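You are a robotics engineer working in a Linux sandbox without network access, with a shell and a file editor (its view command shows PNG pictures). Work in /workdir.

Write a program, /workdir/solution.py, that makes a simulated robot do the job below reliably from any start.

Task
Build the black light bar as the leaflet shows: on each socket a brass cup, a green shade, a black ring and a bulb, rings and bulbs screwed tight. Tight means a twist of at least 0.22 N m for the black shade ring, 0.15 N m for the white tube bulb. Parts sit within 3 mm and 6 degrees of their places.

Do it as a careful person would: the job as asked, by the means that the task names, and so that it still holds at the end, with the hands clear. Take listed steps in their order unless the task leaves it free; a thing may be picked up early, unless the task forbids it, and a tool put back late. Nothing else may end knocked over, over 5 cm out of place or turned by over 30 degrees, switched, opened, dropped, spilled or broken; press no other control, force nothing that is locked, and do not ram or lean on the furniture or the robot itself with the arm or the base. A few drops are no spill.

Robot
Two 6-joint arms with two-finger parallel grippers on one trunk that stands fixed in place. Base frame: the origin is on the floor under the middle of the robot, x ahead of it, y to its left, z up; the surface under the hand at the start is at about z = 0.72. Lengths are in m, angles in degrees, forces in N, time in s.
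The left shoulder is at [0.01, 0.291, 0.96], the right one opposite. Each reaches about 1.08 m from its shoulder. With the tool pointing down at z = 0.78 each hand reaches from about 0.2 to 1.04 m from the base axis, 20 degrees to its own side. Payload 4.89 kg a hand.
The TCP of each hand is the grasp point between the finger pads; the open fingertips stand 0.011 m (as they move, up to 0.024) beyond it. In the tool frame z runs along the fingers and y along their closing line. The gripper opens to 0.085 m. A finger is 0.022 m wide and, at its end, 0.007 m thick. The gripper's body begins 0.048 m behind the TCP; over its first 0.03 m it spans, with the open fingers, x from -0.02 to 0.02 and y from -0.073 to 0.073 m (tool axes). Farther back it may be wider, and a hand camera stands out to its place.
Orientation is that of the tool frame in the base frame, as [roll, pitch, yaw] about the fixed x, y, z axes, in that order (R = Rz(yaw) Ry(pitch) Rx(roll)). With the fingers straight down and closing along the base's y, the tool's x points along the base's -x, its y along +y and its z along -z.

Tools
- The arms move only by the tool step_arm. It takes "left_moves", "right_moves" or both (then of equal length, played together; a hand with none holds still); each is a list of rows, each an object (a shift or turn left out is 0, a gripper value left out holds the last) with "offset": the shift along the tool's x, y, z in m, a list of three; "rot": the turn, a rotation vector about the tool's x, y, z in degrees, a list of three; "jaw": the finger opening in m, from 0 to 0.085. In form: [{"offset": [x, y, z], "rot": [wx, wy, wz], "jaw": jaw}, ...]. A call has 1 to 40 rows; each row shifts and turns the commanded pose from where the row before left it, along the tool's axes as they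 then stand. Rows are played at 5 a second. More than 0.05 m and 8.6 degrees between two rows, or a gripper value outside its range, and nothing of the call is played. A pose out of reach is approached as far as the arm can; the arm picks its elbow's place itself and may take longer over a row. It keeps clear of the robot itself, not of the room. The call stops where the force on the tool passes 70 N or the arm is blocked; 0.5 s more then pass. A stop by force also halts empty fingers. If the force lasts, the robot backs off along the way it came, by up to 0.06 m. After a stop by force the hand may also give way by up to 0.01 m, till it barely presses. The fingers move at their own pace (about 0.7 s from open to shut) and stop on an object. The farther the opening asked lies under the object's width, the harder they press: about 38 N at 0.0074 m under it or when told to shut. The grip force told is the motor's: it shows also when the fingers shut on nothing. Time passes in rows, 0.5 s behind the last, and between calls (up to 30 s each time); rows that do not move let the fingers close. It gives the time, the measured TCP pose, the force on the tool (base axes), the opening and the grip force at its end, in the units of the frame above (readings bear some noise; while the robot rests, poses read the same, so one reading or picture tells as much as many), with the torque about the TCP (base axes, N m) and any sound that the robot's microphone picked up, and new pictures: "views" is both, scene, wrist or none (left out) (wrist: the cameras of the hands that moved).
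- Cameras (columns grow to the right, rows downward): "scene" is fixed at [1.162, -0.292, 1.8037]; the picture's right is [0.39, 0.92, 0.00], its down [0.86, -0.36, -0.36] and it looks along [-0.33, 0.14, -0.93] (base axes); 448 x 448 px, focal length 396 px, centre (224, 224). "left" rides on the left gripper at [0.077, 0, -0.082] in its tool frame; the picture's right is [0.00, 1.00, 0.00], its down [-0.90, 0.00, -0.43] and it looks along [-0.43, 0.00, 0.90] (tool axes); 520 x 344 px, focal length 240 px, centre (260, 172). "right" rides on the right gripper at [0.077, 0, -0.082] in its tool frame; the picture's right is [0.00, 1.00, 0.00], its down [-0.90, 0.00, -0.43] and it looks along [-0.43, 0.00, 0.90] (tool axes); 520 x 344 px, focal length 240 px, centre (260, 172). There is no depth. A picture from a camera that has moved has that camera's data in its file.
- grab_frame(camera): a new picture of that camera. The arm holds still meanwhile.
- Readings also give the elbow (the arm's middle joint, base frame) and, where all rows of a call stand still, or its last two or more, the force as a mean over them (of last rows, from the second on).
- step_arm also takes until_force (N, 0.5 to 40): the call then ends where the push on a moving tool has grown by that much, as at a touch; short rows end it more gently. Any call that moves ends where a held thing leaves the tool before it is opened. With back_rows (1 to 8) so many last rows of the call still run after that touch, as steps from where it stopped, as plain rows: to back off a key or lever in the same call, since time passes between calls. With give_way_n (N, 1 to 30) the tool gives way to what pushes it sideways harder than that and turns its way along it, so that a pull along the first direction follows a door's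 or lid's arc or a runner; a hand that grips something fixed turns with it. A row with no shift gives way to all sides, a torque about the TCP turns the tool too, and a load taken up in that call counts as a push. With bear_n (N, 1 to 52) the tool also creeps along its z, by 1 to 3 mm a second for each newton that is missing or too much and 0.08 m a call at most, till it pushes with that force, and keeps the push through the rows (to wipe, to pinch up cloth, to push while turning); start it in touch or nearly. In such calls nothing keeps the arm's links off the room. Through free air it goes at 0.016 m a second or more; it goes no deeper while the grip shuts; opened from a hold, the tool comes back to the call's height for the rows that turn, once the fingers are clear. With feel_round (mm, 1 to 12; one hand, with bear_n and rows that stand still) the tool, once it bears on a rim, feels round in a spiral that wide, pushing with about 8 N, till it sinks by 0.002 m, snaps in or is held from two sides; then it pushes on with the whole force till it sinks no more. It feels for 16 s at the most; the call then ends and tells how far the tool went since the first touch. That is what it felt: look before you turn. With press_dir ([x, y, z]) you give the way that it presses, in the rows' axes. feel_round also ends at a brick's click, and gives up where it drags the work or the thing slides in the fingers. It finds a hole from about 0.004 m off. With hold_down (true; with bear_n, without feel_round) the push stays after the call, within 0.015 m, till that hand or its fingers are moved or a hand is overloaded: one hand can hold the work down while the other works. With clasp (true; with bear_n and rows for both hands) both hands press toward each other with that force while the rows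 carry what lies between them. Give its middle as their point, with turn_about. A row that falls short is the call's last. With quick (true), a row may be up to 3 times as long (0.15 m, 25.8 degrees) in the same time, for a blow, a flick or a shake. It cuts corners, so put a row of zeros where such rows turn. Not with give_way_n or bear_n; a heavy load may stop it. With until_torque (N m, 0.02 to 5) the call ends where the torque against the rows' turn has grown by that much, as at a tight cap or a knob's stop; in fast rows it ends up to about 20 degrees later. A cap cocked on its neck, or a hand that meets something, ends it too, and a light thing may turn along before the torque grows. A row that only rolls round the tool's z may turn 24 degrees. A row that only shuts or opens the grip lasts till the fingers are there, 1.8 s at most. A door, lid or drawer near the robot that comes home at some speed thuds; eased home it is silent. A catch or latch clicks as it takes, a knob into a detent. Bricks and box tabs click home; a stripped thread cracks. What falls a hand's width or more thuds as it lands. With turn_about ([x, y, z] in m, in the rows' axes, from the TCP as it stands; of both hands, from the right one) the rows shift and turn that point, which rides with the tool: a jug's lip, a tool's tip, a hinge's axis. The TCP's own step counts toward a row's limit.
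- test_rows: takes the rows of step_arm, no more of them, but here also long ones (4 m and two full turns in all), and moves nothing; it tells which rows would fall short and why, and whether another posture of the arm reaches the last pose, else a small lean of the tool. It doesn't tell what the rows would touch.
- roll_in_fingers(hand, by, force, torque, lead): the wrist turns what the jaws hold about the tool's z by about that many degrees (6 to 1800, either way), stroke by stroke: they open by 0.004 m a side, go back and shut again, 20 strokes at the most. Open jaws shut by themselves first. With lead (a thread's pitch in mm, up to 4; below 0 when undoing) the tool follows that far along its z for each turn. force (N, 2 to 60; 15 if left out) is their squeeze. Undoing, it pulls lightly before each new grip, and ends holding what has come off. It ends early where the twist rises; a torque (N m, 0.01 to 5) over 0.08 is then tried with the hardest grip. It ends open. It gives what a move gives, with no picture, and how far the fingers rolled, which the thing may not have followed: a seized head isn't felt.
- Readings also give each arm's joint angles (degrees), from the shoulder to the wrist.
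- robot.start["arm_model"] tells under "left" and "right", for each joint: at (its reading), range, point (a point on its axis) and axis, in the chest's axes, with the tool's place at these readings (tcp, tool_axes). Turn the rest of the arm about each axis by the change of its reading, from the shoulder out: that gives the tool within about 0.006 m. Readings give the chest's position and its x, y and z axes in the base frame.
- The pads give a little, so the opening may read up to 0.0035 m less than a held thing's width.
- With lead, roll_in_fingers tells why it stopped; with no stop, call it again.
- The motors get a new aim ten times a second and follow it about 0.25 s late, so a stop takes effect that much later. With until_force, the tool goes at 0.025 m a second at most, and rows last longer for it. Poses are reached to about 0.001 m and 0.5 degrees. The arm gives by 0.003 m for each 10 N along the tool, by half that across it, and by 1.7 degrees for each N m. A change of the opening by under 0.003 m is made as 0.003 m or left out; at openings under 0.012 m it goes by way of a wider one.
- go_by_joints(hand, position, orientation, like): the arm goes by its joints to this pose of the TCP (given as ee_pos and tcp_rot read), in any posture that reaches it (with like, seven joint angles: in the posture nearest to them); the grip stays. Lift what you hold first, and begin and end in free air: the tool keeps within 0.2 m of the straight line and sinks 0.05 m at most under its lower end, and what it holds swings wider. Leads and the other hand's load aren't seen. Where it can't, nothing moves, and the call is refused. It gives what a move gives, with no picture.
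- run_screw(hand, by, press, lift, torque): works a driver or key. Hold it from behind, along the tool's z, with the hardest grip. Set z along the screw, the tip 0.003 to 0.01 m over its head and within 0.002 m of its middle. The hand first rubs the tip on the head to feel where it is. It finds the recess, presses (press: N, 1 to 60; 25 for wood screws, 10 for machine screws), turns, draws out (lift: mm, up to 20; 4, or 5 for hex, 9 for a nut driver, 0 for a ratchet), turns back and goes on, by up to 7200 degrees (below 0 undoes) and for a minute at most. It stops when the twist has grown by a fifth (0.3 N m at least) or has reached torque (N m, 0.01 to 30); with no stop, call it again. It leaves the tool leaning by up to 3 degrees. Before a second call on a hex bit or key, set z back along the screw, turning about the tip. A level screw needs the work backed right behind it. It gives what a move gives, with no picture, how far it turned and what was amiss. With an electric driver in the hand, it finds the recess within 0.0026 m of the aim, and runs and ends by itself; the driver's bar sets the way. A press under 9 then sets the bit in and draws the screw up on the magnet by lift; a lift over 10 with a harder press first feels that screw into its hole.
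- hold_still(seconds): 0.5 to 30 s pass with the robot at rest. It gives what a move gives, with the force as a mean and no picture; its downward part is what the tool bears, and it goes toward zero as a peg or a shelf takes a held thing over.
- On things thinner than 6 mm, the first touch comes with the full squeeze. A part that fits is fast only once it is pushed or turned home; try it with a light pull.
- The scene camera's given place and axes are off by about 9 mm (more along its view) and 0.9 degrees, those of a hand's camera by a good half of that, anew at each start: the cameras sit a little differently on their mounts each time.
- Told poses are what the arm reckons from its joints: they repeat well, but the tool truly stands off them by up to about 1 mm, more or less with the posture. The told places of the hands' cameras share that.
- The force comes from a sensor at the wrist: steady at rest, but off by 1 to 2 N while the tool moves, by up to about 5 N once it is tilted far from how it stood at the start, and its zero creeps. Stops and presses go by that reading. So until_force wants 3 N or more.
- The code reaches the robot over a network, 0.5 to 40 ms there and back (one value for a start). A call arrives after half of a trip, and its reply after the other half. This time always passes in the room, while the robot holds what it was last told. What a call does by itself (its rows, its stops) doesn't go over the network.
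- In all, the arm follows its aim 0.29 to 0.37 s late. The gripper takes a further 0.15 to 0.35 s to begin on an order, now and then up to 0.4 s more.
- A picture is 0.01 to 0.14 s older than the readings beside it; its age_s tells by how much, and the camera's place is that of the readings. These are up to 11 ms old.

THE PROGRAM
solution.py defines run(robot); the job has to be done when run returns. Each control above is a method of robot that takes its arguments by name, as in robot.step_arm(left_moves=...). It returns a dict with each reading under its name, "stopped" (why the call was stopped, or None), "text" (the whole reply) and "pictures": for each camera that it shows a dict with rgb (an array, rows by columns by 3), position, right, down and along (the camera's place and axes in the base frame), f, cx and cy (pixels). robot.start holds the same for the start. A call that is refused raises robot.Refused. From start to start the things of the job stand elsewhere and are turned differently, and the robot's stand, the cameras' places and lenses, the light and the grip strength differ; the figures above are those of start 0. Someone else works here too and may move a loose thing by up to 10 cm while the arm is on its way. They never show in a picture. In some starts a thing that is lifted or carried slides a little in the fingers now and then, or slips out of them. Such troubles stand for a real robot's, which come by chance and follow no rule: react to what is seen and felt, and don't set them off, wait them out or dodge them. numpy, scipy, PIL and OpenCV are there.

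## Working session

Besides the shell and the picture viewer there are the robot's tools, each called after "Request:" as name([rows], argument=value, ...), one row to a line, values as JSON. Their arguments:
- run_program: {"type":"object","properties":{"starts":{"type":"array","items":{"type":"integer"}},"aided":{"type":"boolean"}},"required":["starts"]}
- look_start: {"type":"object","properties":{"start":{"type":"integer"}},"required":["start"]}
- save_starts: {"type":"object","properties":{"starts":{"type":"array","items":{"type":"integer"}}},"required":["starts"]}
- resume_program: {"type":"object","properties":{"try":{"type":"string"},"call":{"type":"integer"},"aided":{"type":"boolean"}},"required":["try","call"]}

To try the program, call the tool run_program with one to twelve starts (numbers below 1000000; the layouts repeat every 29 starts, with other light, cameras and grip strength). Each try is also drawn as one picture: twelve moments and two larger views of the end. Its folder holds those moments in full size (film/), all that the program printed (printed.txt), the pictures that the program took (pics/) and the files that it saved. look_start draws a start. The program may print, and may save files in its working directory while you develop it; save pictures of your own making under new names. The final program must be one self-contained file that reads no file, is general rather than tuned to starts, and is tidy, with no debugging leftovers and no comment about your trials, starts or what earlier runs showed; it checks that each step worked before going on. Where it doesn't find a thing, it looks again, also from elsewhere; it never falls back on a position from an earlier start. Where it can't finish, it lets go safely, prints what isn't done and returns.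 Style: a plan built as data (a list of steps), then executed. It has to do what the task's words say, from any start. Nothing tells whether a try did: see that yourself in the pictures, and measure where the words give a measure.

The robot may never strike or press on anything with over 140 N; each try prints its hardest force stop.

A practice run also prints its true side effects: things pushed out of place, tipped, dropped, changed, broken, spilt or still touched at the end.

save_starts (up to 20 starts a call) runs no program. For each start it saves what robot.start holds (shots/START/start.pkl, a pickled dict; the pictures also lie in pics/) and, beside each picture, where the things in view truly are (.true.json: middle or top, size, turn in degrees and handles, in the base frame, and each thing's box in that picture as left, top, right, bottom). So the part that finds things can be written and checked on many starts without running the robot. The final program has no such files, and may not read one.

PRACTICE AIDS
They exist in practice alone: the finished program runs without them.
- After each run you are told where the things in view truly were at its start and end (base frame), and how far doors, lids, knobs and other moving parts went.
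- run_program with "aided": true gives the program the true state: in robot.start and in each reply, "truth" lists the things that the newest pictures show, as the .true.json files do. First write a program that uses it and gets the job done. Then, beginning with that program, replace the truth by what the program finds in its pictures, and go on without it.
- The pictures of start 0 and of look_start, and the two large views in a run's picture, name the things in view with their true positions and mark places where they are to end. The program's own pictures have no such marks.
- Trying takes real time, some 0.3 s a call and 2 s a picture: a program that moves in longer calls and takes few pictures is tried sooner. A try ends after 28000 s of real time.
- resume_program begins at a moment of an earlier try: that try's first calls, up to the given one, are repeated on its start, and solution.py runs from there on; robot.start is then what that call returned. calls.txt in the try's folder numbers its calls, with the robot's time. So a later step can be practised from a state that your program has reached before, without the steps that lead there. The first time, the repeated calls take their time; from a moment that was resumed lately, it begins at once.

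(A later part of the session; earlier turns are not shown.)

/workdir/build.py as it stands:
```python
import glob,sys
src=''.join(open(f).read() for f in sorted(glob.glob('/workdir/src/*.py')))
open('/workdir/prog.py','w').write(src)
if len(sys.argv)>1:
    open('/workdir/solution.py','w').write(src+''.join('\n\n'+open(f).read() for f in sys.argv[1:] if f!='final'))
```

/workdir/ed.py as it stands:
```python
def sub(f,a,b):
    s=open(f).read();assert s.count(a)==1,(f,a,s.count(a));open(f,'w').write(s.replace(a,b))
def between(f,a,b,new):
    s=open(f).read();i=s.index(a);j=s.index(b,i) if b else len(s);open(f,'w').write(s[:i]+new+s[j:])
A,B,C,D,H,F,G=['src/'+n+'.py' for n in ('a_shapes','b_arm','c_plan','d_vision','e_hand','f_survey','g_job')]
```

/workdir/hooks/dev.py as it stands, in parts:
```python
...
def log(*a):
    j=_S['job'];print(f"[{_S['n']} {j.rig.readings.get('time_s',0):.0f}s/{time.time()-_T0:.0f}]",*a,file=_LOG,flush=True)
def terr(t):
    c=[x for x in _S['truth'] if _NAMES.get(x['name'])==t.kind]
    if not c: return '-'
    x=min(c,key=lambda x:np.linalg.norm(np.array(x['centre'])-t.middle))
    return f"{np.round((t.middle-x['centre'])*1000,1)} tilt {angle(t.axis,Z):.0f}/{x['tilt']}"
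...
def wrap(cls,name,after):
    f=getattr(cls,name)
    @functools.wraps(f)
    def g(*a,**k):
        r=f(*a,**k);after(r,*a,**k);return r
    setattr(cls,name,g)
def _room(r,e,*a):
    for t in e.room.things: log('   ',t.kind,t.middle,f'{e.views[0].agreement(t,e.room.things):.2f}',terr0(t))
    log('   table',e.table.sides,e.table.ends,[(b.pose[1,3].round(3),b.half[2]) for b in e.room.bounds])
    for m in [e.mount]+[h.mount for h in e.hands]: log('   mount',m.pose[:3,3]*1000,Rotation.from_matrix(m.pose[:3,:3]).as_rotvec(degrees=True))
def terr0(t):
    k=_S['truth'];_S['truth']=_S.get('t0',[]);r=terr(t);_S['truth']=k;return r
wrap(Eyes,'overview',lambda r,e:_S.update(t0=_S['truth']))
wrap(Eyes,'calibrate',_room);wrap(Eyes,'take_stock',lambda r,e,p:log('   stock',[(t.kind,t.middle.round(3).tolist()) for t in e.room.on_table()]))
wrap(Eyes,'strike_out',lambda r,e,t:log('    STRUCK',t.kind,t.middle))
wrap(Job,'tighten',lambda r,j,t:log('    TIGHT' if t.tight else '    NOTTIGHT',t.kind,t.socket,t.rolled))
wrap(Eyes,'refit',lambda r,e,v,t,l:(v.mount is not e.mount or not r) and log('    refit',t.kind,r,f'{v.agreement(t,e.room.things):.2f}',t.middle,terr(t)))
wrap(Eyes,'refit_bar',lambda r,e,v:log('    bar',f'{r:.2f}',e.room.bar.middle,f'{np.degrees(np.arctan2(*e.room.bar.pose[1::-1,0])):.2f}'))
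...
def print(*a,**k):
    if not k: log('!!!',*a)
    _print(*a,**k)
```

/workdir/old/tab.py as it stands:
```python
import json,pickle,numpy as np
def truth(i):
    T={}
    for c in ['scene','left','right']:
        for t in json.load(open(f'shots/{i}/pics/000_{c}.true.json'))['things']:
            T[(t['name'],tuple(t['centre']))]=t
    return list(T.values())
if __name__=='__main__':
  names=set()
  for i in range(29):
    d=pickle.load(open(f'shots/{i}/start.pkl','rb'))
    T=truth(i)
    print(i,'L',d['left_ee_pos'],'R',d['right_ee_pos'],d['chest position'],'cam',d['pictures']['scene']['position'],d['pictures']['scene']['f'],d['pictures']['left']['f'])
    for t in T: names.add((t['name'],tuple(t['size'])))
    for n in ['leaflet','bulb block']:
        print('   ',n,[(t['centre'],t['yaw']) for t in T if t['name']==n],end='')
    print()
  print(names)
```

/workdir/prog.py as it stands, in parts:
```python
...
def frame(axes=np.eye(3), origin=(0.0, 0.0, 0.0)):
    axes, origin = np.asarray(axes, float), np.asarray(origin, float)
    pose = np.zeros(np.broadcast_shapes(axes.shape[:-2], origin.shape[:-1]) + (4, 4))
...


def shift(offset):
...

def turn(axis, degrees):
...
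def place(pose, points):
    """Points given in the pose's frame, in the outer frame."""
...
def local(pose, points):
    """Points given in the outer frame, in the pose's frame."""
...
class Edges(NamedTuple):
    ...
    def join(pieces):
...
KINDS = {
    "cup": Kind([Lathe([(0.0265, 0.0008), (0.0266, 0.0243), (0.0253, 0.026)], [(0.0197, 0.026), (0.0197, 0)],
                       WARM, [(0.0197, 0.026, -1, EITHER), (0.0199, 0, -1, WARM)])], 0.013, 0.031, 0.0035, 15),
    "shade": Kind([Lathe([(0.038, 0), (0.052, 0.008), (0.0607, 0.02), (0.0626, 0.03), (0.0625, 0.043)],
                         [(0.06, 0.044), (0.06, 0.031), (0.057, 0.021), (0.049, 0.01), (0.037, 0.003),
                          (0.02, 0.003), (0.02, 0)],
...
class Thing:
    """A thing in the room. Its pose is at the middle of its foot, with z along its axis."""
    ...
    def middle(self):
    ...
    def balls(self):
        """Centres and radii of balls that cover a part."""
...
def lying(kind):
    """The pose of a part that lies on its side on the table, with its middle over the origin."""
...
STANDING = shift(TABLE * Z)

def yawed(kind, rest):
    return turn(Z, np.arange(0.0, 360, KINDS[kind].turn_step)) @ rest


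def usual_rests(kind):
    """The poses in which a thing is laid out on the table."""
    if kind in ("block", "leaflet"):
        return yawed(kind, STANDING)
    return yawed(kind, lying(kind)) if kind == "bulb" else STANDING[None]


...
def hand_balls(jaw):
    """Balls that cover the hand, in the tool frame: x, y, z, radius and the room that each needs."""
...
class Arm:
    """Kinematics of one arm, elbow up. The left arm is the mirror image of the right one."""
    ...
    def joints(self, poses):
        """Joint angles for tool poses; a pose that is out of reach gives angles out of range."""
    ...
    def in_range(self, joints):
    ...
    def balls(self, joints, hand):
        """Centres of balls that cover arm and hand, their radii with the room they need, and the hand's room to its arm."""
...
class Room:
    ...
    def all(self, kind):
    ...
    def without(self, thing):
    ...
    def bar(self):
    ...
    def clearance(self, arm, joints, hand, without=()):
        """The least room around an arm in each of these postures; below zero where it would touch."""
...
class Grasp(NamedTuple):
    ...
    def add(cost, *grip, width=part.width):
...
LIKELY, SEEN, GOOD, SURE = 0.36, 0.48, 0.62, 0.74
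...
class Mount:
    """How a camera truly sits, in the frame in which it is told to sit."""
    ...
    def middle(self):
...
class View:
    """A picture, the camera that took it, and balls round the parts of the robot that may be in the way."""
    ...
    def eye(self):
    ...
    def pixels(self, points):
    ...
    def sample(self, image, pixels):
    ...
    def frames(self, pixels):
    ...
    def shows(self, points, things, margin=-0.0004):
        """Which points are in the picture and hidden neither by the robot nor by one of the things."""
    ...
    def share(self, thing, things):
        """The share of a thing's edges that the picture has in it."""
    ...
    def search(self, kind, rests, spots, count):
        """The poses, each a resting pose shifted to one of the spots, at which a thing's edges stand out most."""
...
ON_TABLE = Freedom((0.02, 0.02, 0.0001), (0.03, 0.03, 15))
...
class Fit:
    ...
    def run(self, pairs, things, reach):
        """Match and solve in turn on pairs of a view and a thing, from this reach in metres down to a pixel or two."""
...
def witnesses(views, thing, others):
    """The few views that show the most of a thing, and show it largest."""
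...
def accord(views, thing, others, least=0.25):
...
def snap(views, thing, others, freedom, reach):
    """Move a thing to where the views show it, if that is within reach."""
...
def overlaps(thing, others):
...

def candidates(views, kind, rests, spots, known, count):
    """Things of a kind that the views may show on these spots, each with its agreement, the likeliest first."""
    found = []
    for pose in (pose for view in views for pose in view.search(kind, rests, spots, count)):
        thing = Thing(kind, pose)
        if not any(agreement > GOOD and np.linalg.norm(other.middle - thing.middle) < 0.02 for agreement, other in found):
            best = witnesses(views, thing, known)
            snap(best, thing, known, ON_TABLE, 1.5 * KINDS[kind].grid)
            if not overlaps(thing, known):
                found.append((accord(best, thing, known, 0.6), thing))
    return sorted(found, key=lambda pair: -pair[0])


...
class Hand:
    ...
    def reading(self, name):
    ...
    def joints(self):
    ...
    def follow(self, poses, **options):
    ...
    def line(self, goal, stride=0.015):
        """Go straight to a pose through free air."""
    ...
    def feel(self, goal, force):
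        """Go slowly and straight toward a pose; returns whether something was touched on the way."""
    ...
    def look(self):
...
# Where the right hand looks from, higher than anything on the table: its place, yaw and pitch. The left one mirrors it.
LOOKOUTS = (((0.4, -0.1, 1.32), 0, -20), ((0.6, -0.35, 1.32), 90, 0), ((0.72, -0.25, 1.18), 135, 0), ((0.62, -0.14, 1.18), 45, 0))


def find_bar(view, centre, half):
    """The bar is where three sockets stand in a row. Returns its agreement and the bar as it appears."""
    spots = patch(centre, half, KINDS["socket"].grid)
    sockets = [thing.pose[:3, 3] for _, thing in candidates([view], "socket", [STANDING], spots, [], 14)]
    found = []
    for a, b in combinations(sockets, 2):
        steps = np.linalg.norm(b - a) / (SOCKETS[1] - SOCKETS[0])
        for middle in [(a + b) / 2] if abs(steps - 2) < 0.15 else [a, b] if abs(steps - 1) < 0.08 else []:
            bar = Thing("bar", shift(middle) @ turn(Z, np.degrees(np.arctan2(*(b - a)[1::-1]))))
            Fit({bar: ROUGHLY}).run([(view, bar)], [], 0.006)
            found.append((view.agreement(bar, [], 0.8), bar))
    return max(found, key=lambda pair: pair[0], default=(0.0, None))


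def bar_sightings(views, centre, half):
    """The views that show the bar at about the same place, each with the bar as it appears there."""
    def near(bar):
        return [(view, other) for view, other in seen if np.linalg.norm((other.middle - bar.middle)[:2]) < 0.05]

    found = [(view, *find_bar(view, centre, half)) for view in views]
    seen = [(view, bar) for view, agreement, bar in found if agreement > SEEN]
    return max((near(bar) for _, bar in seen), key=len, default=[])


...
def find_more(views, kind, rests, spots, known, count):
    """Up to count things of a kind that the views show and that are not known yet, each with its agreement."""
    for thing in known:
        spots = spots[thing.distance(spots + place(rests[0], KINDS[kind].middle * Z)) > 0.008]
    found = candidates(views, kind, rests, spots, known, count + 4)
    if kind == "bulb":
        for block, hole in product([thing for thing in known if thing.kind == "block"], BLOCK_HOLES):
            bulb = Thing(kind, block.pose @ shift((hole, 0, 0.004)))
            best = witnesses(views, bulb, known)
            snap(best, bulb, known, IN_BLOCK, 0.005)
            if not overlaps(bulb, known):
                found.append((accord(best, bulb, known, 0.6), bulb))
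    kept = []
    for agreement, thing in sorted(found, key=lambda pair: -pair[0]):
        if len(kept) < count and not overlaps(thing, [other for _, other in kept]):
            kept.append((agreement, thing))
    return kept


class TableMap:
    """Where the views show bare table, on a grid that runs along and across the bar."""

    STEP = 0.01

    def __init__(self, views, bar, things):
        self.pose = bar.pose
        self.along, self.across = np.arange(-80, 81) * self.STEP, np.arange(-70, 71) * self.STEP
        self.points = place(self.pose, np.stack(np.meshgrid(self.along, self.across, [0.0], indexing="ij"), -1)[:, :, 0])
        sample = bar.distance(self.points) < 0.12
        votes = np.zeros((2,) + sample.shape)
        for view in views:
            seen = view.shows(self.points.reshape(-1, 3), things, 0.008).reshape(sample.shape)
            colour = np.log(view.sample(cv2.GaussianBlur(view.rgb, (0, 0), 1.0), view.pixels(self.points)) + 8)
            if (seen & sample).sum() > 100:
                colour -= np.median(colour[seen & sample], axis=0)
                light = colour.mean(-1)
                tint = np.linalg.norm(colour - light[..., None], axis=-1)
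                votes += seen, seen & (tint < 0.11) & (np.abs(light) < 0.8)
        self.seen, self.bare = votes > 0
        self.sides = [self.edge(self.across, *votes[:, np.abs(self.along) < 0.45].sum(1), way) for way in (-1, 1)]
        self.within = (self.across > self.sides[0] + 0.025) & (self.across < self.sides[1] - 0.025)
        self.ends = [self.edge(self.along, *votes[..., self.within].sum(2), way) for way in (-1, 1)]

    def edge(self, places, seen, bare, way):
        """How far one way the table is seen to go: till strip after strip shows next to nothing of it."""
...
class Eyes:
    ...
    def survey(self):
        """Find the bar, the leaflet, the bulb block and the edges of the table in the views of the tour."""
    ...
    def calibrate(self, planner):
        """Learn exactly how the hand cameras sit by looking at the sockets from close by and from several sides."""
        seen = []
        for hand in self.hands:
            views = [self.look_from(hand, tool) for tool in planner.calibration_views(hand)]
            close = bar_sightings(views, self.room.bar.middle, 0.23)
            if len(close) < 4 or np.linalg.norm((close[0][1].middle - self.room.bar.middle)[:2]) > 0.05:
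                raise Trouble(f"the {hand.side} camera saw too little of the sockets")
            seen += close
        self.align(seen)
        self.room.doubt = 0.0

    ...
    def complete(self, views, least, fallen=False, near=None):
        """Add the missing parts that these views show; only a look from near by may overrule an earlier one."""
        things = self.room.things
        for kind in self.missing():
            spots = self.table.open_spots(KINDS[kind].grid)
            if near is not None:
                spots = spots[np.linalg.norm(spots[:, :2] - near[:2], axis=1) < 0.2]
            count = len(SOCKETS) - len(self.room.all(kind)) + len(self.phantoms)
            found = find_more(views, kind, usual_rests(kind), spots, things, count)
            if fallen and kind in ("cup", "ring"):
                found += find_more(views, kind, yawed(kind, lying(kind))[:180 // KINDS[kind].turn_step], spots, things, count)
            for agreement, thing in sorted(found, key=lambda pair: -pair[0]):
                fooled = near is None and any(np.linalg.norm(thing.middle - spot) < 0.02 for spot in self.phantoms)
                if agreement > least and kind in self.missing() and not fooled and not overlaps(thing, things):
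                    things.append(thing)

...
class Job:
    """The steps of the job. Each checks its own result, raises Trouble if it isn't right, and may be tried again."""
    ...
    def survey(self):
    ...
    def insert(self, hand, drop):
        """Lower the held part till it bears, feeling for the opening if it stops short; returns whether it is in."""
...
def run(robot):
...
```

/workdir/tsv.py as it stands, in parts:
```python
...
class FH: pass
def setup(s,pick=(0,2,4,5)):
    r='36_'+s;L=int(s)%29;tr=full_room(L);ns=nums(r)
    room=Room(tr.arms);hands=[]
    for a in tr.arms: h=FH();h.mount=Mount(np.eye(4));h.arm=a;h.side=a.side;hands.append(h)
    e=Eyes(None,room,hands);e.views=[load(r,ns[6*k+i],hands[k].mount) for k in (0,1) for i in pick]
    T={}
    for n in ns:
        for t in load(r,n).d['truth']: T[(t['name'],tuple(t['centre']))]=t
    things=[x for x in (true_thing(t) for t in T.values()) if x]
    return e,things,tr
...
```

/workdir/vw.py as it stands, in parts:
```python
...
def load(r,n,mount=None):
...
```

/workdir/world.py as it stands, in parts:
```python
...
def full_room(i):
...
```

View /workdir/v/a.png

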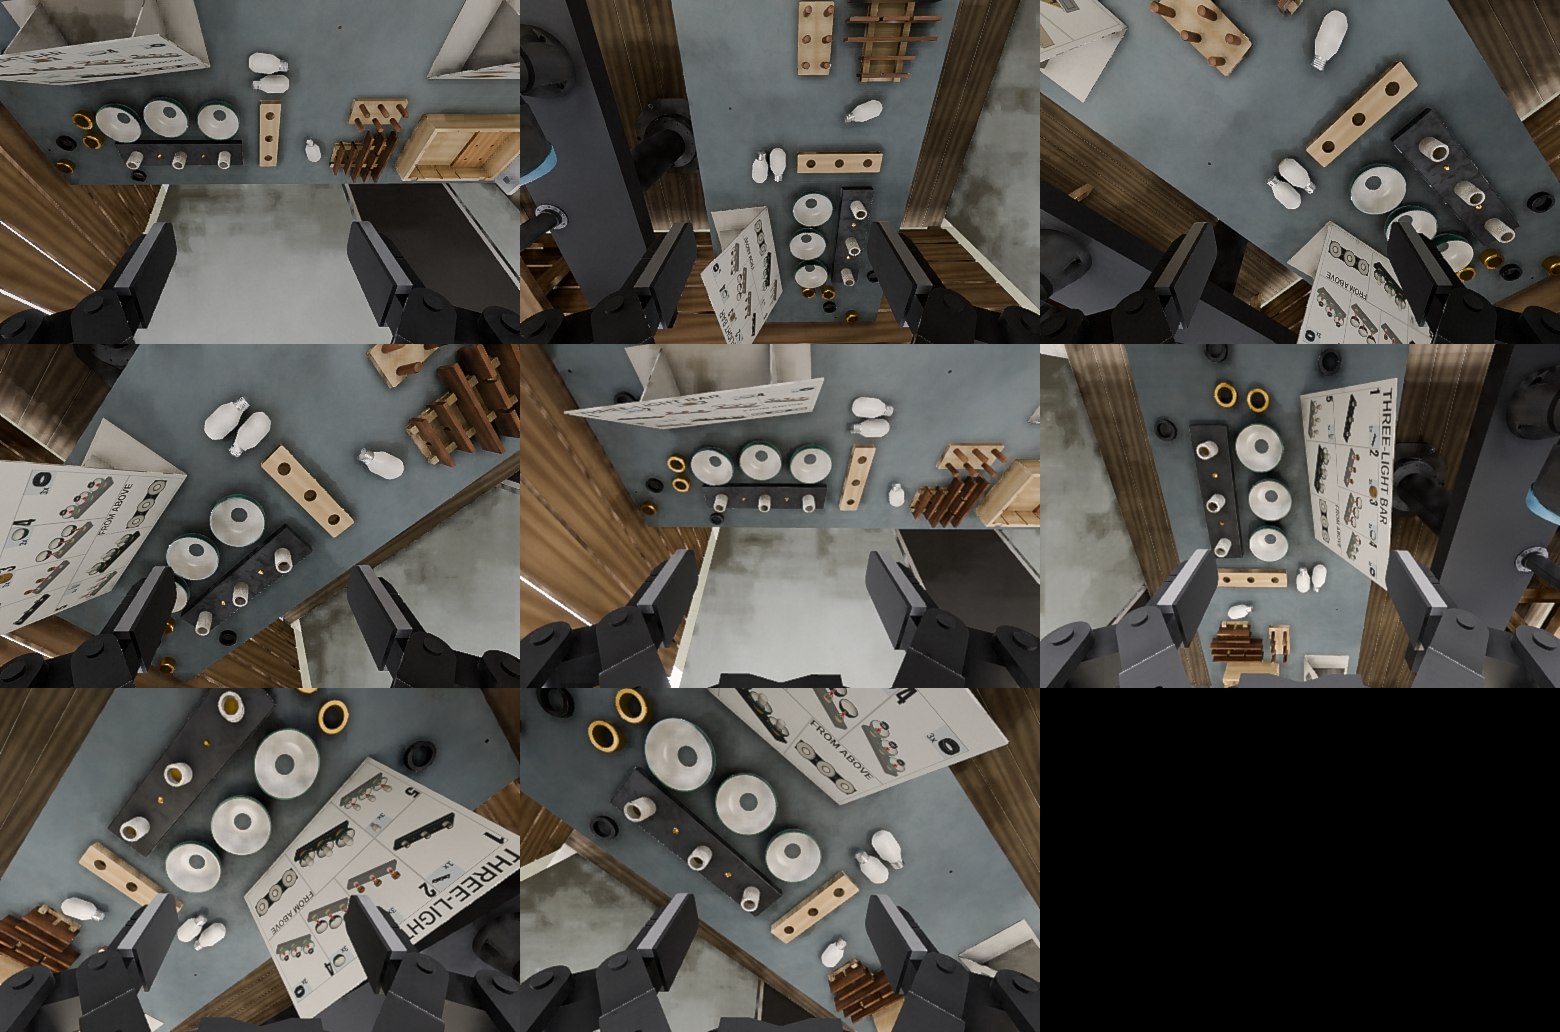

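```bash
cd /workdir && cat > look2.py <<'EOF'
from world import *
import itertools
rooms=[full_room(i) for i in (0,2,6,25,23)]
d=pickle.load(open('shots/0/start.pkl','rb'));arms=rooms[0].arms
v0=View(d['pictures']['right'],Mount(np.eye(4)),None)
P=frame(Rotation.from_euler('xyz',d['right_tcp_rot'],degrees=True).as_matrix(),d['right_ee_pos']);cam=np.linalg.inv(P)@v0.told
def tool(arm,x,y,z,yaw,pitch):
    s=arm.mirror[1];return shift((x,y*s,z))@turn(Z,yaw*s)@turn(Y,180+pitch)
def view(room,arm,T):
    v=copy(v0);v.told=T@cam;b=hand_balls(.085);b=b[b[:,0]<.04];c,r,_=arm.balls(arm.joints(T),hand_balls(.085));o=room.idle[arm.side]
    v.shields=(np.r_[place(T,b[:,:3]),c[:15],o[0]],np.r_[b[:,3]+.0015,r[:15],o[1]]);return v
def grid(room):
    g=np.stack(np.meshgrid(np.arange(-.45,.56,.05),np.arange(-.15,.47,.05),[.01]),-1).reshape(-1,3);g=place(room.bar.pose,g)
    leaf=room.all('leaflet')[0];return g[(np.abs(local(leaf.pose,g))[:,0]>.25)|(local(leaf.pose,g)[:,1]<-.14)]
G=[grid(r) for r in rooms]
def score(L):
    res=[]
    for room,g in zip(rooms,G):
        leaf=room.all('leaflet')[0];row=[]
        for arm in arms:
            v=view(room,arm,tool(arm,*L));dist=np.linalg.norm(g-v.eye,axis=1);steep=(v.eye[2]-g[:,2])/dist
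            ok=v.shows(g,[leaf],.035)
            for o in ((.04,0,0),(-.04,0,0),(0,.04,0),(0,-.04,0)): ok&=v.frames(v.pixels(g+o))
            cov=ok*np.clip(1.7-dist/.65,0,1)*np.clip((steep-.4)/.3,0,1)
            row.append(np.r_[cov,v.share(room.bar,[leaf])**4,v.share(leaf,[])**3])
        res.append(np.array(row))
    return res
def merit(S):
    m=[]
    for k in range(len(rooms)):
        t=sum(s[1][k].sum(0) for s in S);m.append(1-(np.exp(-t[:-2]*1.5)**2).mean()**.5+.1*(1-np.exp(-t[-2:]*.6)).sum())
    return np.mean(m)+np.min(m)
if __name__=='__main__':
    import sys,os
    part=int(sys.argv[1]);C=[]
    for n,L in enumerate(itertools.product((.45,.55,.65,.75),(-.4,-.3,-.15),(1.18,1.3),(-135,-90,-45,0,45,90,135),(-20,0,20))):
        if n%2!=part: continue
        q=arms[1].joints(tool(arms[1],*L))
        if arms[1].in_range(q) and q[2]>30 and abs(q[5])<150 and rooms[0].clearance(arms[1],q,hand_balls(.085))>.029 and rooms[2].clearance(arms[0],q,hand_balls(.085))>.029: C.append((L,score(L)))
    print(len(C));pickle.dump(C,open(f'look{part}.pkl','wb'))
EOF
export OMP_NUM_THREADS=1; python3 look2.py 0 & python3 look2.py 1; wait; python3 - <<'EOF'
from look2 import *
C=pickle.load(open('look0.pkl','rb'))+pickle.load(open('look1.pkl','rb'))
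import random
old=[(L,score(L)) for L in [(.4,-.1,1.32,0,-20),(.6,-.35,1.32,90,0),(.72,-.25,1.18,135,0),(.62,-.14,1.18,45,0)]]
def rep(S):
    print([s[0] for s in S],round(merit(S),3))
    for k in range(len(rooms)):
        t=sum((s[1][k]>.15).sum(0) for s in S);print('   ',np.bincount(t[:-2]),np.concatenate([s[1][k][:,-2:] for s in S]).sum(0).round(1))
rep(old)
for n in (3,4,4):
    S=random.sample(C,n)
    for it in range(4):
        for j in range(n): S[j]=max(C,key=lambda c:merit(S[:j]+[c]+S[j+1:]))
    rep(S)
EOF
```

```text
180
186
[(0.4, -0.1, 1.32, 0, -20), (0.6, -0.35, 1.32, 90, 0), (0.72, -0.25, 1.18, 135, 0), (0.62, -0.14, 1.18, 45, 0)] 1.782
    [ 9 35 69 48 41 18] [6.7 6.7]
    [ 8 35 51 39 43 47] [8.  4.4]
    [ 4 47 52 22 52 46] [7.3 5.2]
    [13 49 43 43 32 42] [8.  4.7]
    [ 7 38 49 37 45 47] [8.  4.1]
[(0.45, -0.4, 1.3, 135, 20), (0.45, -0.3, 1.3, 45, -20), (0.45, -0.15, 1.3, 135, 20)] 1.814
    [ 2 29 96 66 21  6] [4.6 3.4]
    [  5  18 108  66  20   6] [5.3 3. ]
    [  0  30 135  58] [3.2 2.7]
    [ 0 35 91 69 21  6] [4.6 2.9]
    [  8  21 101  67  20   6] [5.3 2.8]
[(0.45, -0.4, 1.3, 45, -20), (0.55, -0.15, 1.18, -135, 20), (0.75, -0.3, 1.18, 90, 20), (0.65, -0.4, 1.3, 135, 0)] 2.055
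    [ 0 15 90 99 15  1] [5.2 4.8]
    [  0  17  63 122  20   1] [5.9 4.4]
    [  0  14  71 123  15] [5.3 3.3]
    [  1  12  77 112  19   1] [5.8 4.3]
    [  2   9  67 124  20   1] [5.9 3.5]
[(0.65, -0.15, 1.3, 45, -20), (0.55, -0.3, 1.3, 45, -20), (0.55, -0.4, 1.3, 45, 0), (0.75, -0.3, 1.18, 90, 20)] 2.064
    [  0  15 106  61  38] [7.  3.6]
    [ 0 16 77 83 47] [7.  3.2]
    [  0   6  93 103  21] [3.7 5.7]
    [ 0 14 91 72 45] [7.  3.4]
    [ 1 13 75 85 49] [7.  2.9]
```

```bash
cd /workdir && export OMP_NUM_THREADS=1; python3 - <<'EOF'
from look2 import *
C=pickle.load(open('look0.pkl','rb'))+pickle.load(open('look1.pkl','rb'))
import random
a=arms[1]
def ext(q):
    c,r,own=a.balls(q,hand_balls(.085));return (c[...,1]-r).min(),(c[...,2]-r)[c[...,0]>.3].min(),own.min()
print('parked',ext(Arm.PARKED), a.tool(Arm.PARKED)[:3,3])
C=[c for c in C if ext(a.joints(tool(a,*c[0])))[0]>-.56 and c[0][3]>=-45 and a.joints(tool(a,*c[0]))[5]>-140]
print(len(C))
def rep(S):
    print([s[0] for s in S],round(merit(S),3))
    for s in S: q=a.joints(tool(a,*s[0]));print('      ',q.round(),np.round(ext(q),3))
    for k in range(len(rooms)):
        t=sum((s[1][k]>.15).sum(0) for s in S);print('   ',np.bincount(t[:-2]),np.concatenate([s[1][k][:,-2:] for s in S]).sum(0).round(1))
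seen=set()
for n in (4,4,4,4):
    S=random.sample(C,n)
    for it in range(4):
        for j in range(n): S[j]=max(C,key=lambda c:merit(S[:j]+[c]+S[j+1:]))
    key=frozenset(s[0] for s in S)
    if key not in seen: seen.add(key);rep(S)
EOF
```

```text
parked (np.float64(-0.5852762252529387), np.float64(1.0671121660598206), np.float64(0.07159845814323426)) [ 0.3801 -0.45    1.0796]
203
[(0.55, -0.3, 1.3, 135, 0), (0.75, -0.3, 1.18, 90, 20), (0.55, -0.15, 1.3, 135, 0), (0.65, -0.3, 1.18, 135, 20)] 2.017
       [  -2.    4.   63.   66.   90. -137.] [-0.502  1.288  0.072]
       [  6.  32.  45.  75. 110. -84.] [-0.452  1.165  0.053]
       [  15.   12.   53.   65.   90. -120.] [-0.452  1.288  0.072]
       [   5.    7.   82.  103.  105. -132.] [-0.47   1.165  0.064]
    [ 0 32 91 78 19] [4.2 2.8]
    [  0   4 105  96  18] [5.4 3.4]
    [  0  16 144  62   1] [4.4 1.1]
    [  3  15 104  81  19] [4.5 3.3]
    [  3   5 110  87  18] [5.4 3.2]
[(0.55, -0.3, 1.3, 135, 0), (0.75, -0.3, 1.18, 90, 20), (0.45, -0.3, 1.3, 45, -20), (0.65, -0.15, 1.3, 45, -20)] 2.021
       [  -2.    4.   63.   66.   90. -137.] [-0.502  1.288  0.072]
       [  6.  32.  45.  75. 110. -84.] [-0.452  1.165  0.053]
       [-13. -21.  88.  78.  73. -56.] [-0.538  1.285  0.08 ]
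       [  8.  12.  60.  88.  78. -35.] [-0.462  1.285  0.078]
    [  0  20 106  37  27  12  18] [6.2 3.7]
    [ 0 14 74 66 34 17 18] [7.  3.3]
    [ 0 12 83 91 29  7  1] [3.6 4.5]
    [ 3 17 77 59 31 17 18] [6.2 3.6]
    [ 3 12 71 67 35 17 18] [7.  2.8]
[(0.65, -0.15, 1.3, 0, -20), (0.45, -0.3, 1.3, 45, -20), (0.65, -0.4, 1.18, 45, 20), (0.55, -0.3, 1.3, 90, 0)] 2.013
       [15. 12. 60. 92. 95. 14.] [-0.452  1.285  0.069]
       [-13. -21.  88.  78.  73. -56.] [-0.538  1.285  0.08 ]
       [ -5.  22.  57.  66. 105. -48.] [-0.538  1.165  0.052]
       [ -2.   4.  63.  66.  90. -92.] [-0.502  1.288  0.072]
    [ 0 26 85 37 72] [5.1 4.1]
    [ 0 27 96 33 67] [6.3 3.8]
    [  0  28 111  56  28] [5. 5.]
    [ 0 30 90 35 67] [5.6 3.4]
    [ 1 28 93 34 67] [6.3 3.5]
[(0.55, -0.3, 1.3, 45, -20), (0.55, -0.3, 1.18, 90, 20), (0.55, -0.15, 1.3, 135, 0), (0.75, -0.3, 1.18, 135, 0)] 2.006
       [-10.  -7.  79.  83.  74. -53.] [-0.545  1.285  0.08 ]
       [  8.   3.  83.  83. 110. -82.] [-0.471  1.165  0.052]
       [  15.   12.   53.   65.   90. -120.] [-0.452  1.288  0.072]
       [  -1.   29.   48.   77.   90. -136.] [-0.503  1.168  0.072]
    [  3  15 100  64  36   2] [4.7 4.6]
    [ 0 20 82 70 49  2] [5.3 3.8]
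    [  0   7 127  54  35] [6.3 3.4]
    [ 3 25 80 66 46  2] [5.1 3.9]
    [ 4 15 82 71 49  2] [5.3 3.9]
```

```bash
cd /workdir && cat > /tmp/e3.py <<'EOF'
from ed import *
between(F,'LOOKOUTS = ','\n\ndef find_bar','''LOOKOUTS = (((0.45, -0.3, 1.3), 45, -20), ((0.55, -0.3, 1.3), 90, 0), ((0.65, -0.4, 1.18), 45, 20), ((0.65, -0.15, 1.3), 0, -20))
''')
sub(F,'''        self.seen, self.bare = votes > 0
        self.sides = [self.edge(self.across, *votes[:, np.abs(self.along) < 0.45].sum(1), way) for way in (-1, 1)]
        self.within = (self.across > self.sides[0] + 0.025) & (self.across < self.sides[1] - 0.025)
        self.ends = [self.edge(self.along, *votes[..., self.within].sum(2), way) for way in (-1, 1)]
''','''        self.seen, self.bare = cells = np.array([votes[0] > 0, votes[1] > 0.7 * votes[0]])
        self.sides = [self.edge(self.across, *cells[:, np.abs(self.along) < 0.45].sum(1), way) for way in (-1, 1)]
        self.within = (self.across > self.sides[0] + 0.025) & (self.across < self.sides[1] - 0.025)
        self.ends = [self.edge(self.along, *cells[..., self.within].sum(2), way) for way in (-1, 1)]
''')
EOF
python3 /tmp/e3.py; python3 build.py hooks/dev.py; export OMP_NUM_THREADS=1; cat > /tmp/p.py <<'EOF'
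import sys;sys.path.insert(0,'/workdir')
from tsv import *
import cProfile,pstats
e,things,tr=setup('105')
def go(): e.survey();e.complete(e.views,SEEN+.1)
cProfile.run('go()','/tmp/p.out');pstats.Stats('/tmp/p.out').sort_stats('cumtime').print_stats(22)
print(e.table.sides,e.table.ends)
cv2.imwrite('v/a.png',cv2.resize((e.table.seen*80+e.table.bare*175).astype(np.uint8).T,None,fx=4,fy=4,interpolation=0))
EOF
python3 /tmp/p.py 2>&1 | cut -c1-150 | tail -32 &
python3 - <<'EOF'
from world import *
for i in range(29):
    room=full_room(i);out=[]
    for a in room.arms:
        m=9
        for aside in (0,-12,8):
            way=[Arm.PARKED]+[a.joints(shift(spot*a.mirror)@turn(Z,(yaw+aside)*a.mirror[1])@turn(Y,180+pitch)) for spot,yaw,pitch in LOOKOUTS]+[Arm.PARKED]
            q=np.concatenate([np.linspace(p,q,20) for p,q in zip(way,way[1:])]);assert a.in_range(q).all()
            m=min(m,room.clearance(a,q,hand_balls(.085)).min())
        out.append(round(m,3))
    print(i,*out,end=' | ')
EOF
wait
```

```text
0 0.03 0.03 | 1 0.03 0.03 | 2 0.03 0.03 | 3 0.03 0.03 | 4 0.03 0.03 | 5 0.03 0.03 | 6 0.03 0.03 | 7 0.03 0.03 | 8 0.03 0.03 | 9 0.03 0.03 | 10 0.03 0.03 | 11 0.03 0.03 | 12 0.03 0.03 | 13 0.03 0.03 | 14 0.03 0.03 | 15 0.03 0.03 | 16 0.03 0.03 | 17 0.03 0.03 | 18 0.03 0.03 | 19 0.03 0.03 | 20 0.03 0.03 | 21 0.03 0.03 | 22 0.03 0.03 | 23 0.03 0.03 | 24 0.03 0.03 | 25 0.03 0.03 | 26 0.03 0.03 | 27 0.03 0.03 | 28 0.03 0.03 | 
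         74881510 function calls in 142.527 seconds

   Ordered by: cumulative time
   List reduced from 281 to 22 due to restriction <22>

   ncalls  tottime  percall  cumtime  percall filename:lineno(function)
        1    0.000    0.000  142.648  142.648 {built-in method builtins.exec}
        1    0.000    0.000  142.647  142.647 <string>:1(<module>)
        1    0.000    0.000  142.647  142.647 /tmp/p.py:5(go)
       14    0.007    0.000  126.122    9.009 /workdir/prog.py:1179(candidates)
        6    0.019    0.003  118.200   19.700 /workdir/prog.py:1414(find_more)
      430    0.001    0.000   87.806    0.204 /workdir/prog.py:1182(<genexpr>)
       56    3.609    0.064   87.805    1.568 /workdir/prog.py:1030(search)
        1    0.000    0.000   83.630   83.630 /workdir/prog.py:1516(survey)
        2    0.000    0.000   59.202   29.601 /workdir/prog.py:1540(find_furniture)
        1    0.000    0.000   59.018   59.018 /workdir/prog.py:1569(complete)
    56282    1.175    0.000   45.724    0.001 /workdir/prog.py:257(edges)
     6596    0.052    0.000   40.041    0.006 /workdir/prog.py:959(edges)
     6851    7.023    0.001   39.725    0.006 /workdir/prog.py:943(shows)
     4844    0.892    0.000   33.603    0.007 /workdir/prog.py:967(match)
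      466    0.051    0.000   32.750    0.070 /workdir/prog.py:1114(run)
    32662    0.166    0.000   32.064    0.001 /workdir/prog.py:253(distance)
   896143   27.021    0.000   27.021    0.000 {method 'reduce' of 'numpy.ufunc' objects}
      317    0.005    0.000   24.531    0.077 /workdir/prog.py:1132(snap)
        1    0.004    0.004   22.314   22.314 /workdir/prog.py:1395(bar_sightings)
        8    0.007    0.001   22.310    2.789 /workdir/prog.py:1381(find_bar)
   141774    6.004    0.000   19.334    0.000 /workdir/prog.py:1049(<genexpr>)
    82972    3.936    0.000   19.289    0.000 /workdir/prog.py:172(edges)


[np.float64(-0.495), np.float64(0.17500000000000002)] [np.float64(-0.805), np.float64(0.485)]
```

View /workdir/v/a.png

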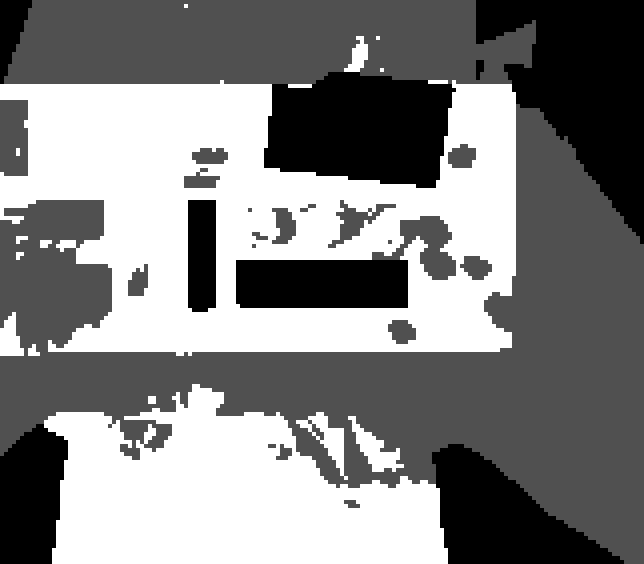

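```bash
cd /workdir && cat > /tmp/e4.py <<'EOF'
from ed import *
between(D,'def candidates(',None,'''def distinct(found):
    """Of things with their agreements, the likeliest first, without those that a likelier one leaves no room for."""
    kept = []
    for agreement, thing in sorted(found, key=lambda pair: -pair[0]):
        if not overlaps(thing, [other for _, other in kept]):
            kept.append((agreement, thing))
    return kept


def candidates(views, kind, rests, spots, known, count):
    """Up to count things of a kind that the views may show on these spots, each with its agreement."""
    found = []
    for view in views:
        for pose in view.search(kind, rests, spots, count + 4):
            thing = Thing(kind, pose)
            if not any(agreement > GOOD and np.linalg.norm(other.middle - thing.middle) < 0.02 for agreement, other in found):
                best = witnesses(views, thing, known)
                snap(best, thing, known, ON_TABLE, 1.5 * KINDS[kind].grid)
                if not overlaps(thing, known):
                    found = distinct(found + [(accord(best, thing, known, 0.6), thing)])
        if sum(agreement > GOOD + 0.04 for agreement, _ in found) >= count:
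            break
    return found[:count]
''')
sub(F,'[STANDING], spots, [], 14)]','[STANDING], spots, [], 8)]')
sub(F,'found = candidates(views, kind, rests, spots, known, count + 4)','found = candidates(views, kind, rests, spots, known, count)')
between(F,'''    kept = []
    for agreement, thing in sorted(found''','\n\nclass TableMap','''    return distinct(found)[:count]
''')
sub(A,'''    if kind in ("block", "leaflet"):
        return yawed(kind, STANDING)
''','''    if kind in ("block", "leaflet"):
        return yawed(kind, STANDING, 180 if kind == "block" else 360)
''')
sub(A,'''def yawed(kind, rest):
    return turn(Z, np.arange(0.0, 360, KINDS[kind].turn_step)) @ rest''','''def yawed(kind, rest, span=360):
    return turn(Z, np.arange(0.0, span, KINDS[kind].turn_step)) @ rest''')
sub(F,'yawed(kind, lying(kind))[:180 // KINDS[kind].turn_step]','yawed(kind, lying(kind), 180)')
sub(F,'''    found = [(view, *find_bar(view, centre, half)) for view in views]
    seen = [(view, bar) for view, agreement, bar in found if agreement > SEEN]
''','''    seen = []
    for view in views:
        agreement, bar = find_bar(view, centre, half)
        if agreement > SEEN:
            seen.append((view, bar))
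        if agreement > SURE:
            centre, half = bar.middle, 0.2
''')
EOF
python3 /tmp/e4.py; python3 build.py hooks/dev.py; export OMP_NUM_THREADS=1; sed -i 's/def setup(s,pick=(0,2,4,5))/def setup(s,pick=(1,2,5,0))/' tsv.py;  (python3 tsv.py 156 164 222 128 143 64 > o1.txt 2>&1 &  python3 tsv.py 100 103 105 107 110 112 > o2.txt 2>&1; wait); cat o1.txt o2.txt | grep -v '^    table'
```

```text
156 layout 11 sightings 8 bar [-0.7593  0.6728 -0.0152] table [-0.18  0.5 ] [-0.48  0.74] [(1.13, 2.0), (0.73, 0.1), (0.9, 0.3), (-1.16, 2.0), (-0.75, 0.1), (-0.92, 0.3)] 17s
    leaflet:0.89/-1 block:0.81/1 shade:0.70/1 shade:0.67/2 shade:0.67/2 bulb:0.80/1 bulb:0.80/2 bulb:0.75/2 cup:0.73/0 cup:0.69/1 cup:0.62/2 ring:0.78/4 ring:0.77/2 ring:0.67/1 MISSING [] 37s
164 layout 19 sightings 8 bar [-0.3403 -0.4486 -0.0049] table [-0.18  0.5 ] [-0.48  0.74] [(1.13, 2.0), (0.71, 0.1), (0.88, 0.3), (-1.16, 2.0), (-0.76, 0.1), (-0.93, 0.3)] 17s
    leaflet:0.88/-1 block:0.75/1 shade:0.73/1 shade:0.68/1 shade:0.67/1 bulb:0.80/2 bulb:0.77/2 bulb:0.77/1 cup:0.83/1 cup:0.80/0 cup:0.78/1 ring:0.84/2 ring:0.80/1 ring:0.79/0 MISSING [] 11s
222 layout 19 sightings 8 bar [ 0.0412  0.5957 -0.02  ] table [-0.5   0.18] [-0.72  0.48] [(-1.15, 2.0), (-0.75, 0.1), (-0.92, 0.3), (1.13, 2.0), (0.72, 0.1), (0.89, 0.3)] 16s
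    leaflet:0.90/-1 block:0.84/1 shade:0.71/1 shade:0.68/1 shade:0.68/1 bulb:0.82/2 bulb:0.79/1 bulb:0.78/1 cup:0.80/0 cup:0.80/1 cup:0.73/1 ring:0.81/1 ring:0.82/1 ring:0.80/2 MISSING [] 10s
128 layout 12 sightings 8 bar [-1.0455 -0.0125 -0.006 ] table [-0.18  0.5 ] [-0.48  0.74] [(1.13, 2.0), (0.71, 0.1), (0.88, 0.3), (-1.16, 2.0), (-0.77, 0.1), (-0.94, 0.3)] 19s
    leaflet:0.91/-1 block:0.85/1 shade:0.71/2 shade:0.71/2 shade:0.69/1 bulb:0.85/1 bulb:0.82/1 bulb:0.79/1 cup:0.79/2 cup:0.78/2 cup:0.76/3 ring:0.80/2 ring:0.79/3 ring:0.75/2 MISSING [] 10s
143 layout 27 sightings 8 bar [-0.6624 -0.295   0.0154] table [-0.18  0.5 ] [-0.48  0.8 ] [(1.13, 2.0), (0.68, 0.1), (0.85, 0.3), (-0.75, 0.1), (-0.92, 0.3)] 34s
    leaflet:0.89/-1 block:0.63/1 shade:0.66/2 shade:0.65/1 shade:0.65/1 bulb:0.80/1 bulb:0.76/1 bulb:0.72/1 cup:0.70/2 cup:0.70/2 cup:0.68/1 ring:0.50/3 ring:0.68/3 ring:0.66/2 MISSING [] 29s
64 layout 6 sightings 8 bar [-0.0249  1.2766 -0.0245] table [-0.18  0.5 ] [-0.48  0.72] [(1.13, 2.0), (0.69, 0.1), (0.86, 0.3), (-1.15, 2.0), (-0.76, 0.1), (-0.93, 0.3)] 18s
    leaflet:0.76/-1 block:0.81/2 shade:0.71/2 shade:0.68/1 shade:0.65/2 bulb:0.81/2 bulb:0.76/2 bulb:0.69/4 cup:0.80/2 cup:0.75/1 cup:0.70/1 ring:0.78/2 ring:0.77/2 MISSING ['ring'] 19s
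100 layout 13 sightings 8 bar [ 0.1268  0.9975 -0.0016] table [-0.5   0.18] [-0.8   0.48] [(0.66, 0.1), (0.83, 0.3), (-1.23, 2.0), (-0.83, 0.1), (-1.0, 0.3)] 17s
    leaflet:0.79/1 block:0.82/-1 shade:0.75/0 shade:0.72/2 shade:0.71/1 bulb:0.84/1 bulb:0.77/2 bulb:0.77/1 cup:0.74/2 cup:0.74/3 cup:0.71/2 ring:0.79/2 ring:0.77/2 ring:0.62/5 MISSING [] 20s
103 layout 16 sightings 8 bar [1.0489 0.5369 0.0145] table [-0.5   0.18] [-0.8   0.48] [(0.78, 0.1), (0.95, 0.3), (-1.13, 2.0), (-0.71, 0.1), (-0.88, 0.3)] 19s
    leaflet:0.78/2 block:0.81/2 shade:0.72/1 shade:0.74/1 shade:0.67/2 bulb:0.81/2 bulb:0.74/2 bulb:0.72/3 cup:0.77/2 cup:0.76/2 cup:0.74/2 ring:0.83/1 ring:0.77/2 ring:0.75/2 MISSING [] 14s
105 layout 18 sightings 8 bar [-0.6274 -1.8674  0.0019] table [-0.5   0.18] [-0.8   0.48] [(0.76, 0.1), (0.93, 0.3), (-1.18, 2.0), (-0.82, 0.1), (-0.99, 0.3)] 18s
    leaflet:0.74/4 block:0.91/3 shade:0.74/3 shade:0.76/2 shade:0.75/4 bulb:0.81/4 bulb:0.79/2 bulb:0.77/6 cup:0.79/3 cup:0.79/2 cup:0.78/2 ring:0.85/2 ring:0.85/3 ring:0.68/4 MISSING [] 20s
107 layout 20 sightings 8 bar [ 0.1239 -1.6863  0.0049] table [-0.18  0.5 ] [-0.48  0.8 ] [(-1.13, 2.0), (-0.75, 0.1), (-0.92, 0.3), (0.75, 0.1), (0.92, 0.3)] 22s
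    leaflet:0.66/2 block:0.81/2 shade:0.71/3 shade:0.69/3 shade:0.67/2 bulb:0.88/2 bulb:0.79/1 bulb:0.78/3 cup:0.64/2 cup:0.62/3 cup:0.62/4 ring:0.78/1 ring:0.74/2 ring:0.74/2 MISSING [] 17s
110 layout 23 sightings 8 bar [-0.8529  0.0771  0.0138] table [-0.5   0.18] [-0.74  0.48] [(1.16, 2.0), (0.77, 0.1), (0.94, 0.3), (-1.13, 2.0), (-0.77, 0.1), (-0.94, 0.3)] 18s
    leaflet:0.82/2 block:0.77/1 shade:0.71/1 shade:0.70/1 shade:0.64/1 bulb:0.87/1 bulb:0.77/1 bulb:0.68/0 cup:0.73/2 cup:0.67/1 cup:0.66/1 ring:0.78/1 ring:0.78/2 MISSING ['ring'] 54s
112 layout 25 sightings 8 bar [ 0.7949 -0.2924  0.0078] table [-0.5   0.18] [-0.8   0.48] [(0.74, 0.1), (0.91, 0.3), (-1.18, 2.0), (-0.78, 0.1), (-0.95, 0.3)] 16s
    leaflet:0.83/1 block:0.93/2 shade:0.78/0 shade:0.76/0 shade:0.75/1 bulb:0.85/2 bulb:0.82/2 bulb:0.82/2 cup:0.86/1 cup:0.85/0 cup:0.84/1 ring:0.86/1 ring:0.83/0 ring:0.64/4 MISSING [] 20s
```

```bash
cd /workdir && grep -n "" runs/028_start83/log.txt | sed -n '/\[30[5-9] /,/\[33[0-5] /p' | cut -c1-260 | head -50; sed -n 312,330p runs/028_start83/calls.txt | cut -c1-200
```

```text
174:[308 1369s/1078]     refit bulb True 0.73 [ 0.6783 -0.1484  0.742 ] [0.3 1.6 0. ] tilt 93/90
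175:[311 1377s/1081]     grip 0.044
176:[316 1394s/1094]     hold bulb 0.77 slide [-1.8053  0.2037 -2.5843] 0.4deg err [-1.4  0.2  4.1] tilt 1/4
177:[316 1394s/1094]     bar 0.78 [ 0.8473 -0.1588  0.7569] 89.81
178:[319 1400s/1098]     step_arm {'until_force': 6} stopped in row 4 (right hand): TOUCH [0.8387, -0.3083, 0.8645] [-179.0, 49.6, 179.9] F [0.7, 0.2, 0.7] jaw 0.044 {}
179:[320 1401s/1099]     step_arm {'until_force': 9} stopped in row 3 (right hand): TOUCH [0.839, -0.3088, 0.8595] [-179.3, 49.7, 179.6] F [1.5, -0.7, -1.4] jaw 0.044 {}
180:[321 1419s/1121]     insert False [-0.3114  0.5113  4.4852] [-4.7 -1.9  8.4]
181:[324 1424s/1129]     hold bulb 0.63 slide [ -1.6932  -0.8716 -10.8603] 1.1deg err [-6.1  0.5 11.1] tilt 3/5
182:[324 1424s/1129]     bar 0.24 [ 0.8473 -0.1588  0.7569] 89.81
183:[324 1424s/1129] !!! Trouble with 'put on the third bulb': the socket is not where it was.
184:[327 1430s/1136]     hold bulb 0.53 slide [  5.3536  -1.7175 -14.3393] 2.0deg err [-13.5   1.5   8.6] tilt 3/10
185:[327 1430s/1138] !!! Trouble with 'put on the third bulb': there is no place to put the bulb down.
186:[329 1435s/1143]     hold bulb 0.61 slide [  5.5213  -2.0799 -14.4974] 2.5deg err [-13.7   1.2   8.6] tilt 4/10
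187:[329 1435s/1144] !!! Trouble with 'put on the third bulb': there is no place to put the bulb down.
188:[331 1439s/1151]     hold bulb 0.60 slide [  5.3538  -2.2348 -13.5779] 2.4deg err [-12.9   0.9   8.1] tilt 4/10
312 1380.8 s step_arm
313 1383.4 s step_arm
314 1391.3 s step_arm
315 1393.5 s step_arm
316 1394.5 s step_arm
317 1397.0 s step_arm
318 1398.8 s step_arm
319 1400.2 s step_arm
320 1401.4 s step_arm
321 1418.8 s step_arm
322 1420.9 s step_arm
323 1422.6 s step_arm
324 1423.6 s step_arm
325 1426.9 s step_arm
326 1429.1 s step_arm
327 1430.1 s step_arm
328 1433.7 s step_arm
329 1434.7 s step_arm
330 1438.4 s step_arm
```

```bash
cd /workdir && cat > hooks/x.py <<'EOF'
def run(robot):
    job=Job(robot);h=job.hands[1]
    print(h.pose[:3,3],h.reading('wrist_force'))
    start=h.pose
    for k in range(4):
        r=h.follow(np.array([shift(0.001*Z)@h.pose,shift(0.002*Z)@h.pose]));print('plain',h.pose[:3,3],h.reading('wrist_force'),h.reading('moment'))
    h.line(shift(0.002*Z)@start);print('back',h.pose[:3,3],h.reading('wrist_force'))
    for f in (3,4,6):
        t=h.feel(shift(0.02*Z)@h.pose,f);print('feel',f,t,h.pose[:3,3],h.reading('wrist_force'),h.reading('moment'))
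        h.line(shift(0.002*Z)@start);print('back',h.pose[:3,3],h.reading('wrist_force'))
    h.look()
EOF
sed -i '/^wrap(Eyes,.overview/d; /^wrap(Eyes,.strike_out/d' hooks/dev.py && python3 - <<'EOF'
from ed import *
f='hooks/dev.py'
between(f,'def _room(','wrap(Job,\'tighten\'','''def _room(r,e,*a):
    for m in [h.mount for h in e.hands]: log('   mount',m.pose[:3,3]*1000,Rotation.from_matrix(m.pose[:3,:3]).as_rotvec(degrees=True))
    log('   bar',e.room.bar.middle,len(e.sightings))
def _stock(r,e,p):
    log('   stock',' '.join(f'{t.kind}({t.middle[0]:.3f},{t.middle[1]:.3f}){accord(witnesses(e.views,t,e.room.without(t)),t,e.room.without(t)):.2f}' for t in e.room.things if t.socket is None))
    log('   table',np.round(e.table.sides,2),np.round(e.table.ends,2),[(round(float(b.pose[1,3]),2),float(b.half[2])) for b in e.room.bounds],'phantoms',e.phantoms)
wrap(Eyes,'survey',_room);wrap(Eyes,'calibrate',_room);wrap(Eyes,'take_stock',_stock)
''')
sub(f,'''wrap(Eyes,'refit',lambda r,e,v,t,l:(v.mount is not e.mount or not r) and log('    refit',t.kind,r,f'{v.agreement(t,e.room.things):.2f}',t.middle,terr(t)))''',
'''wrap(Eyes,'refit',lambda r,e,v,t,l:(len(v)==1 or not r) and log('    refit',len(v),t.kind,r,f'{v[0].agreement(t,e.room.things):.2f}',t.middle,terr(t)))''')
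EOF
python3 build.py hooks/dev.py hooks/x.py
```

```text
(no output)
```

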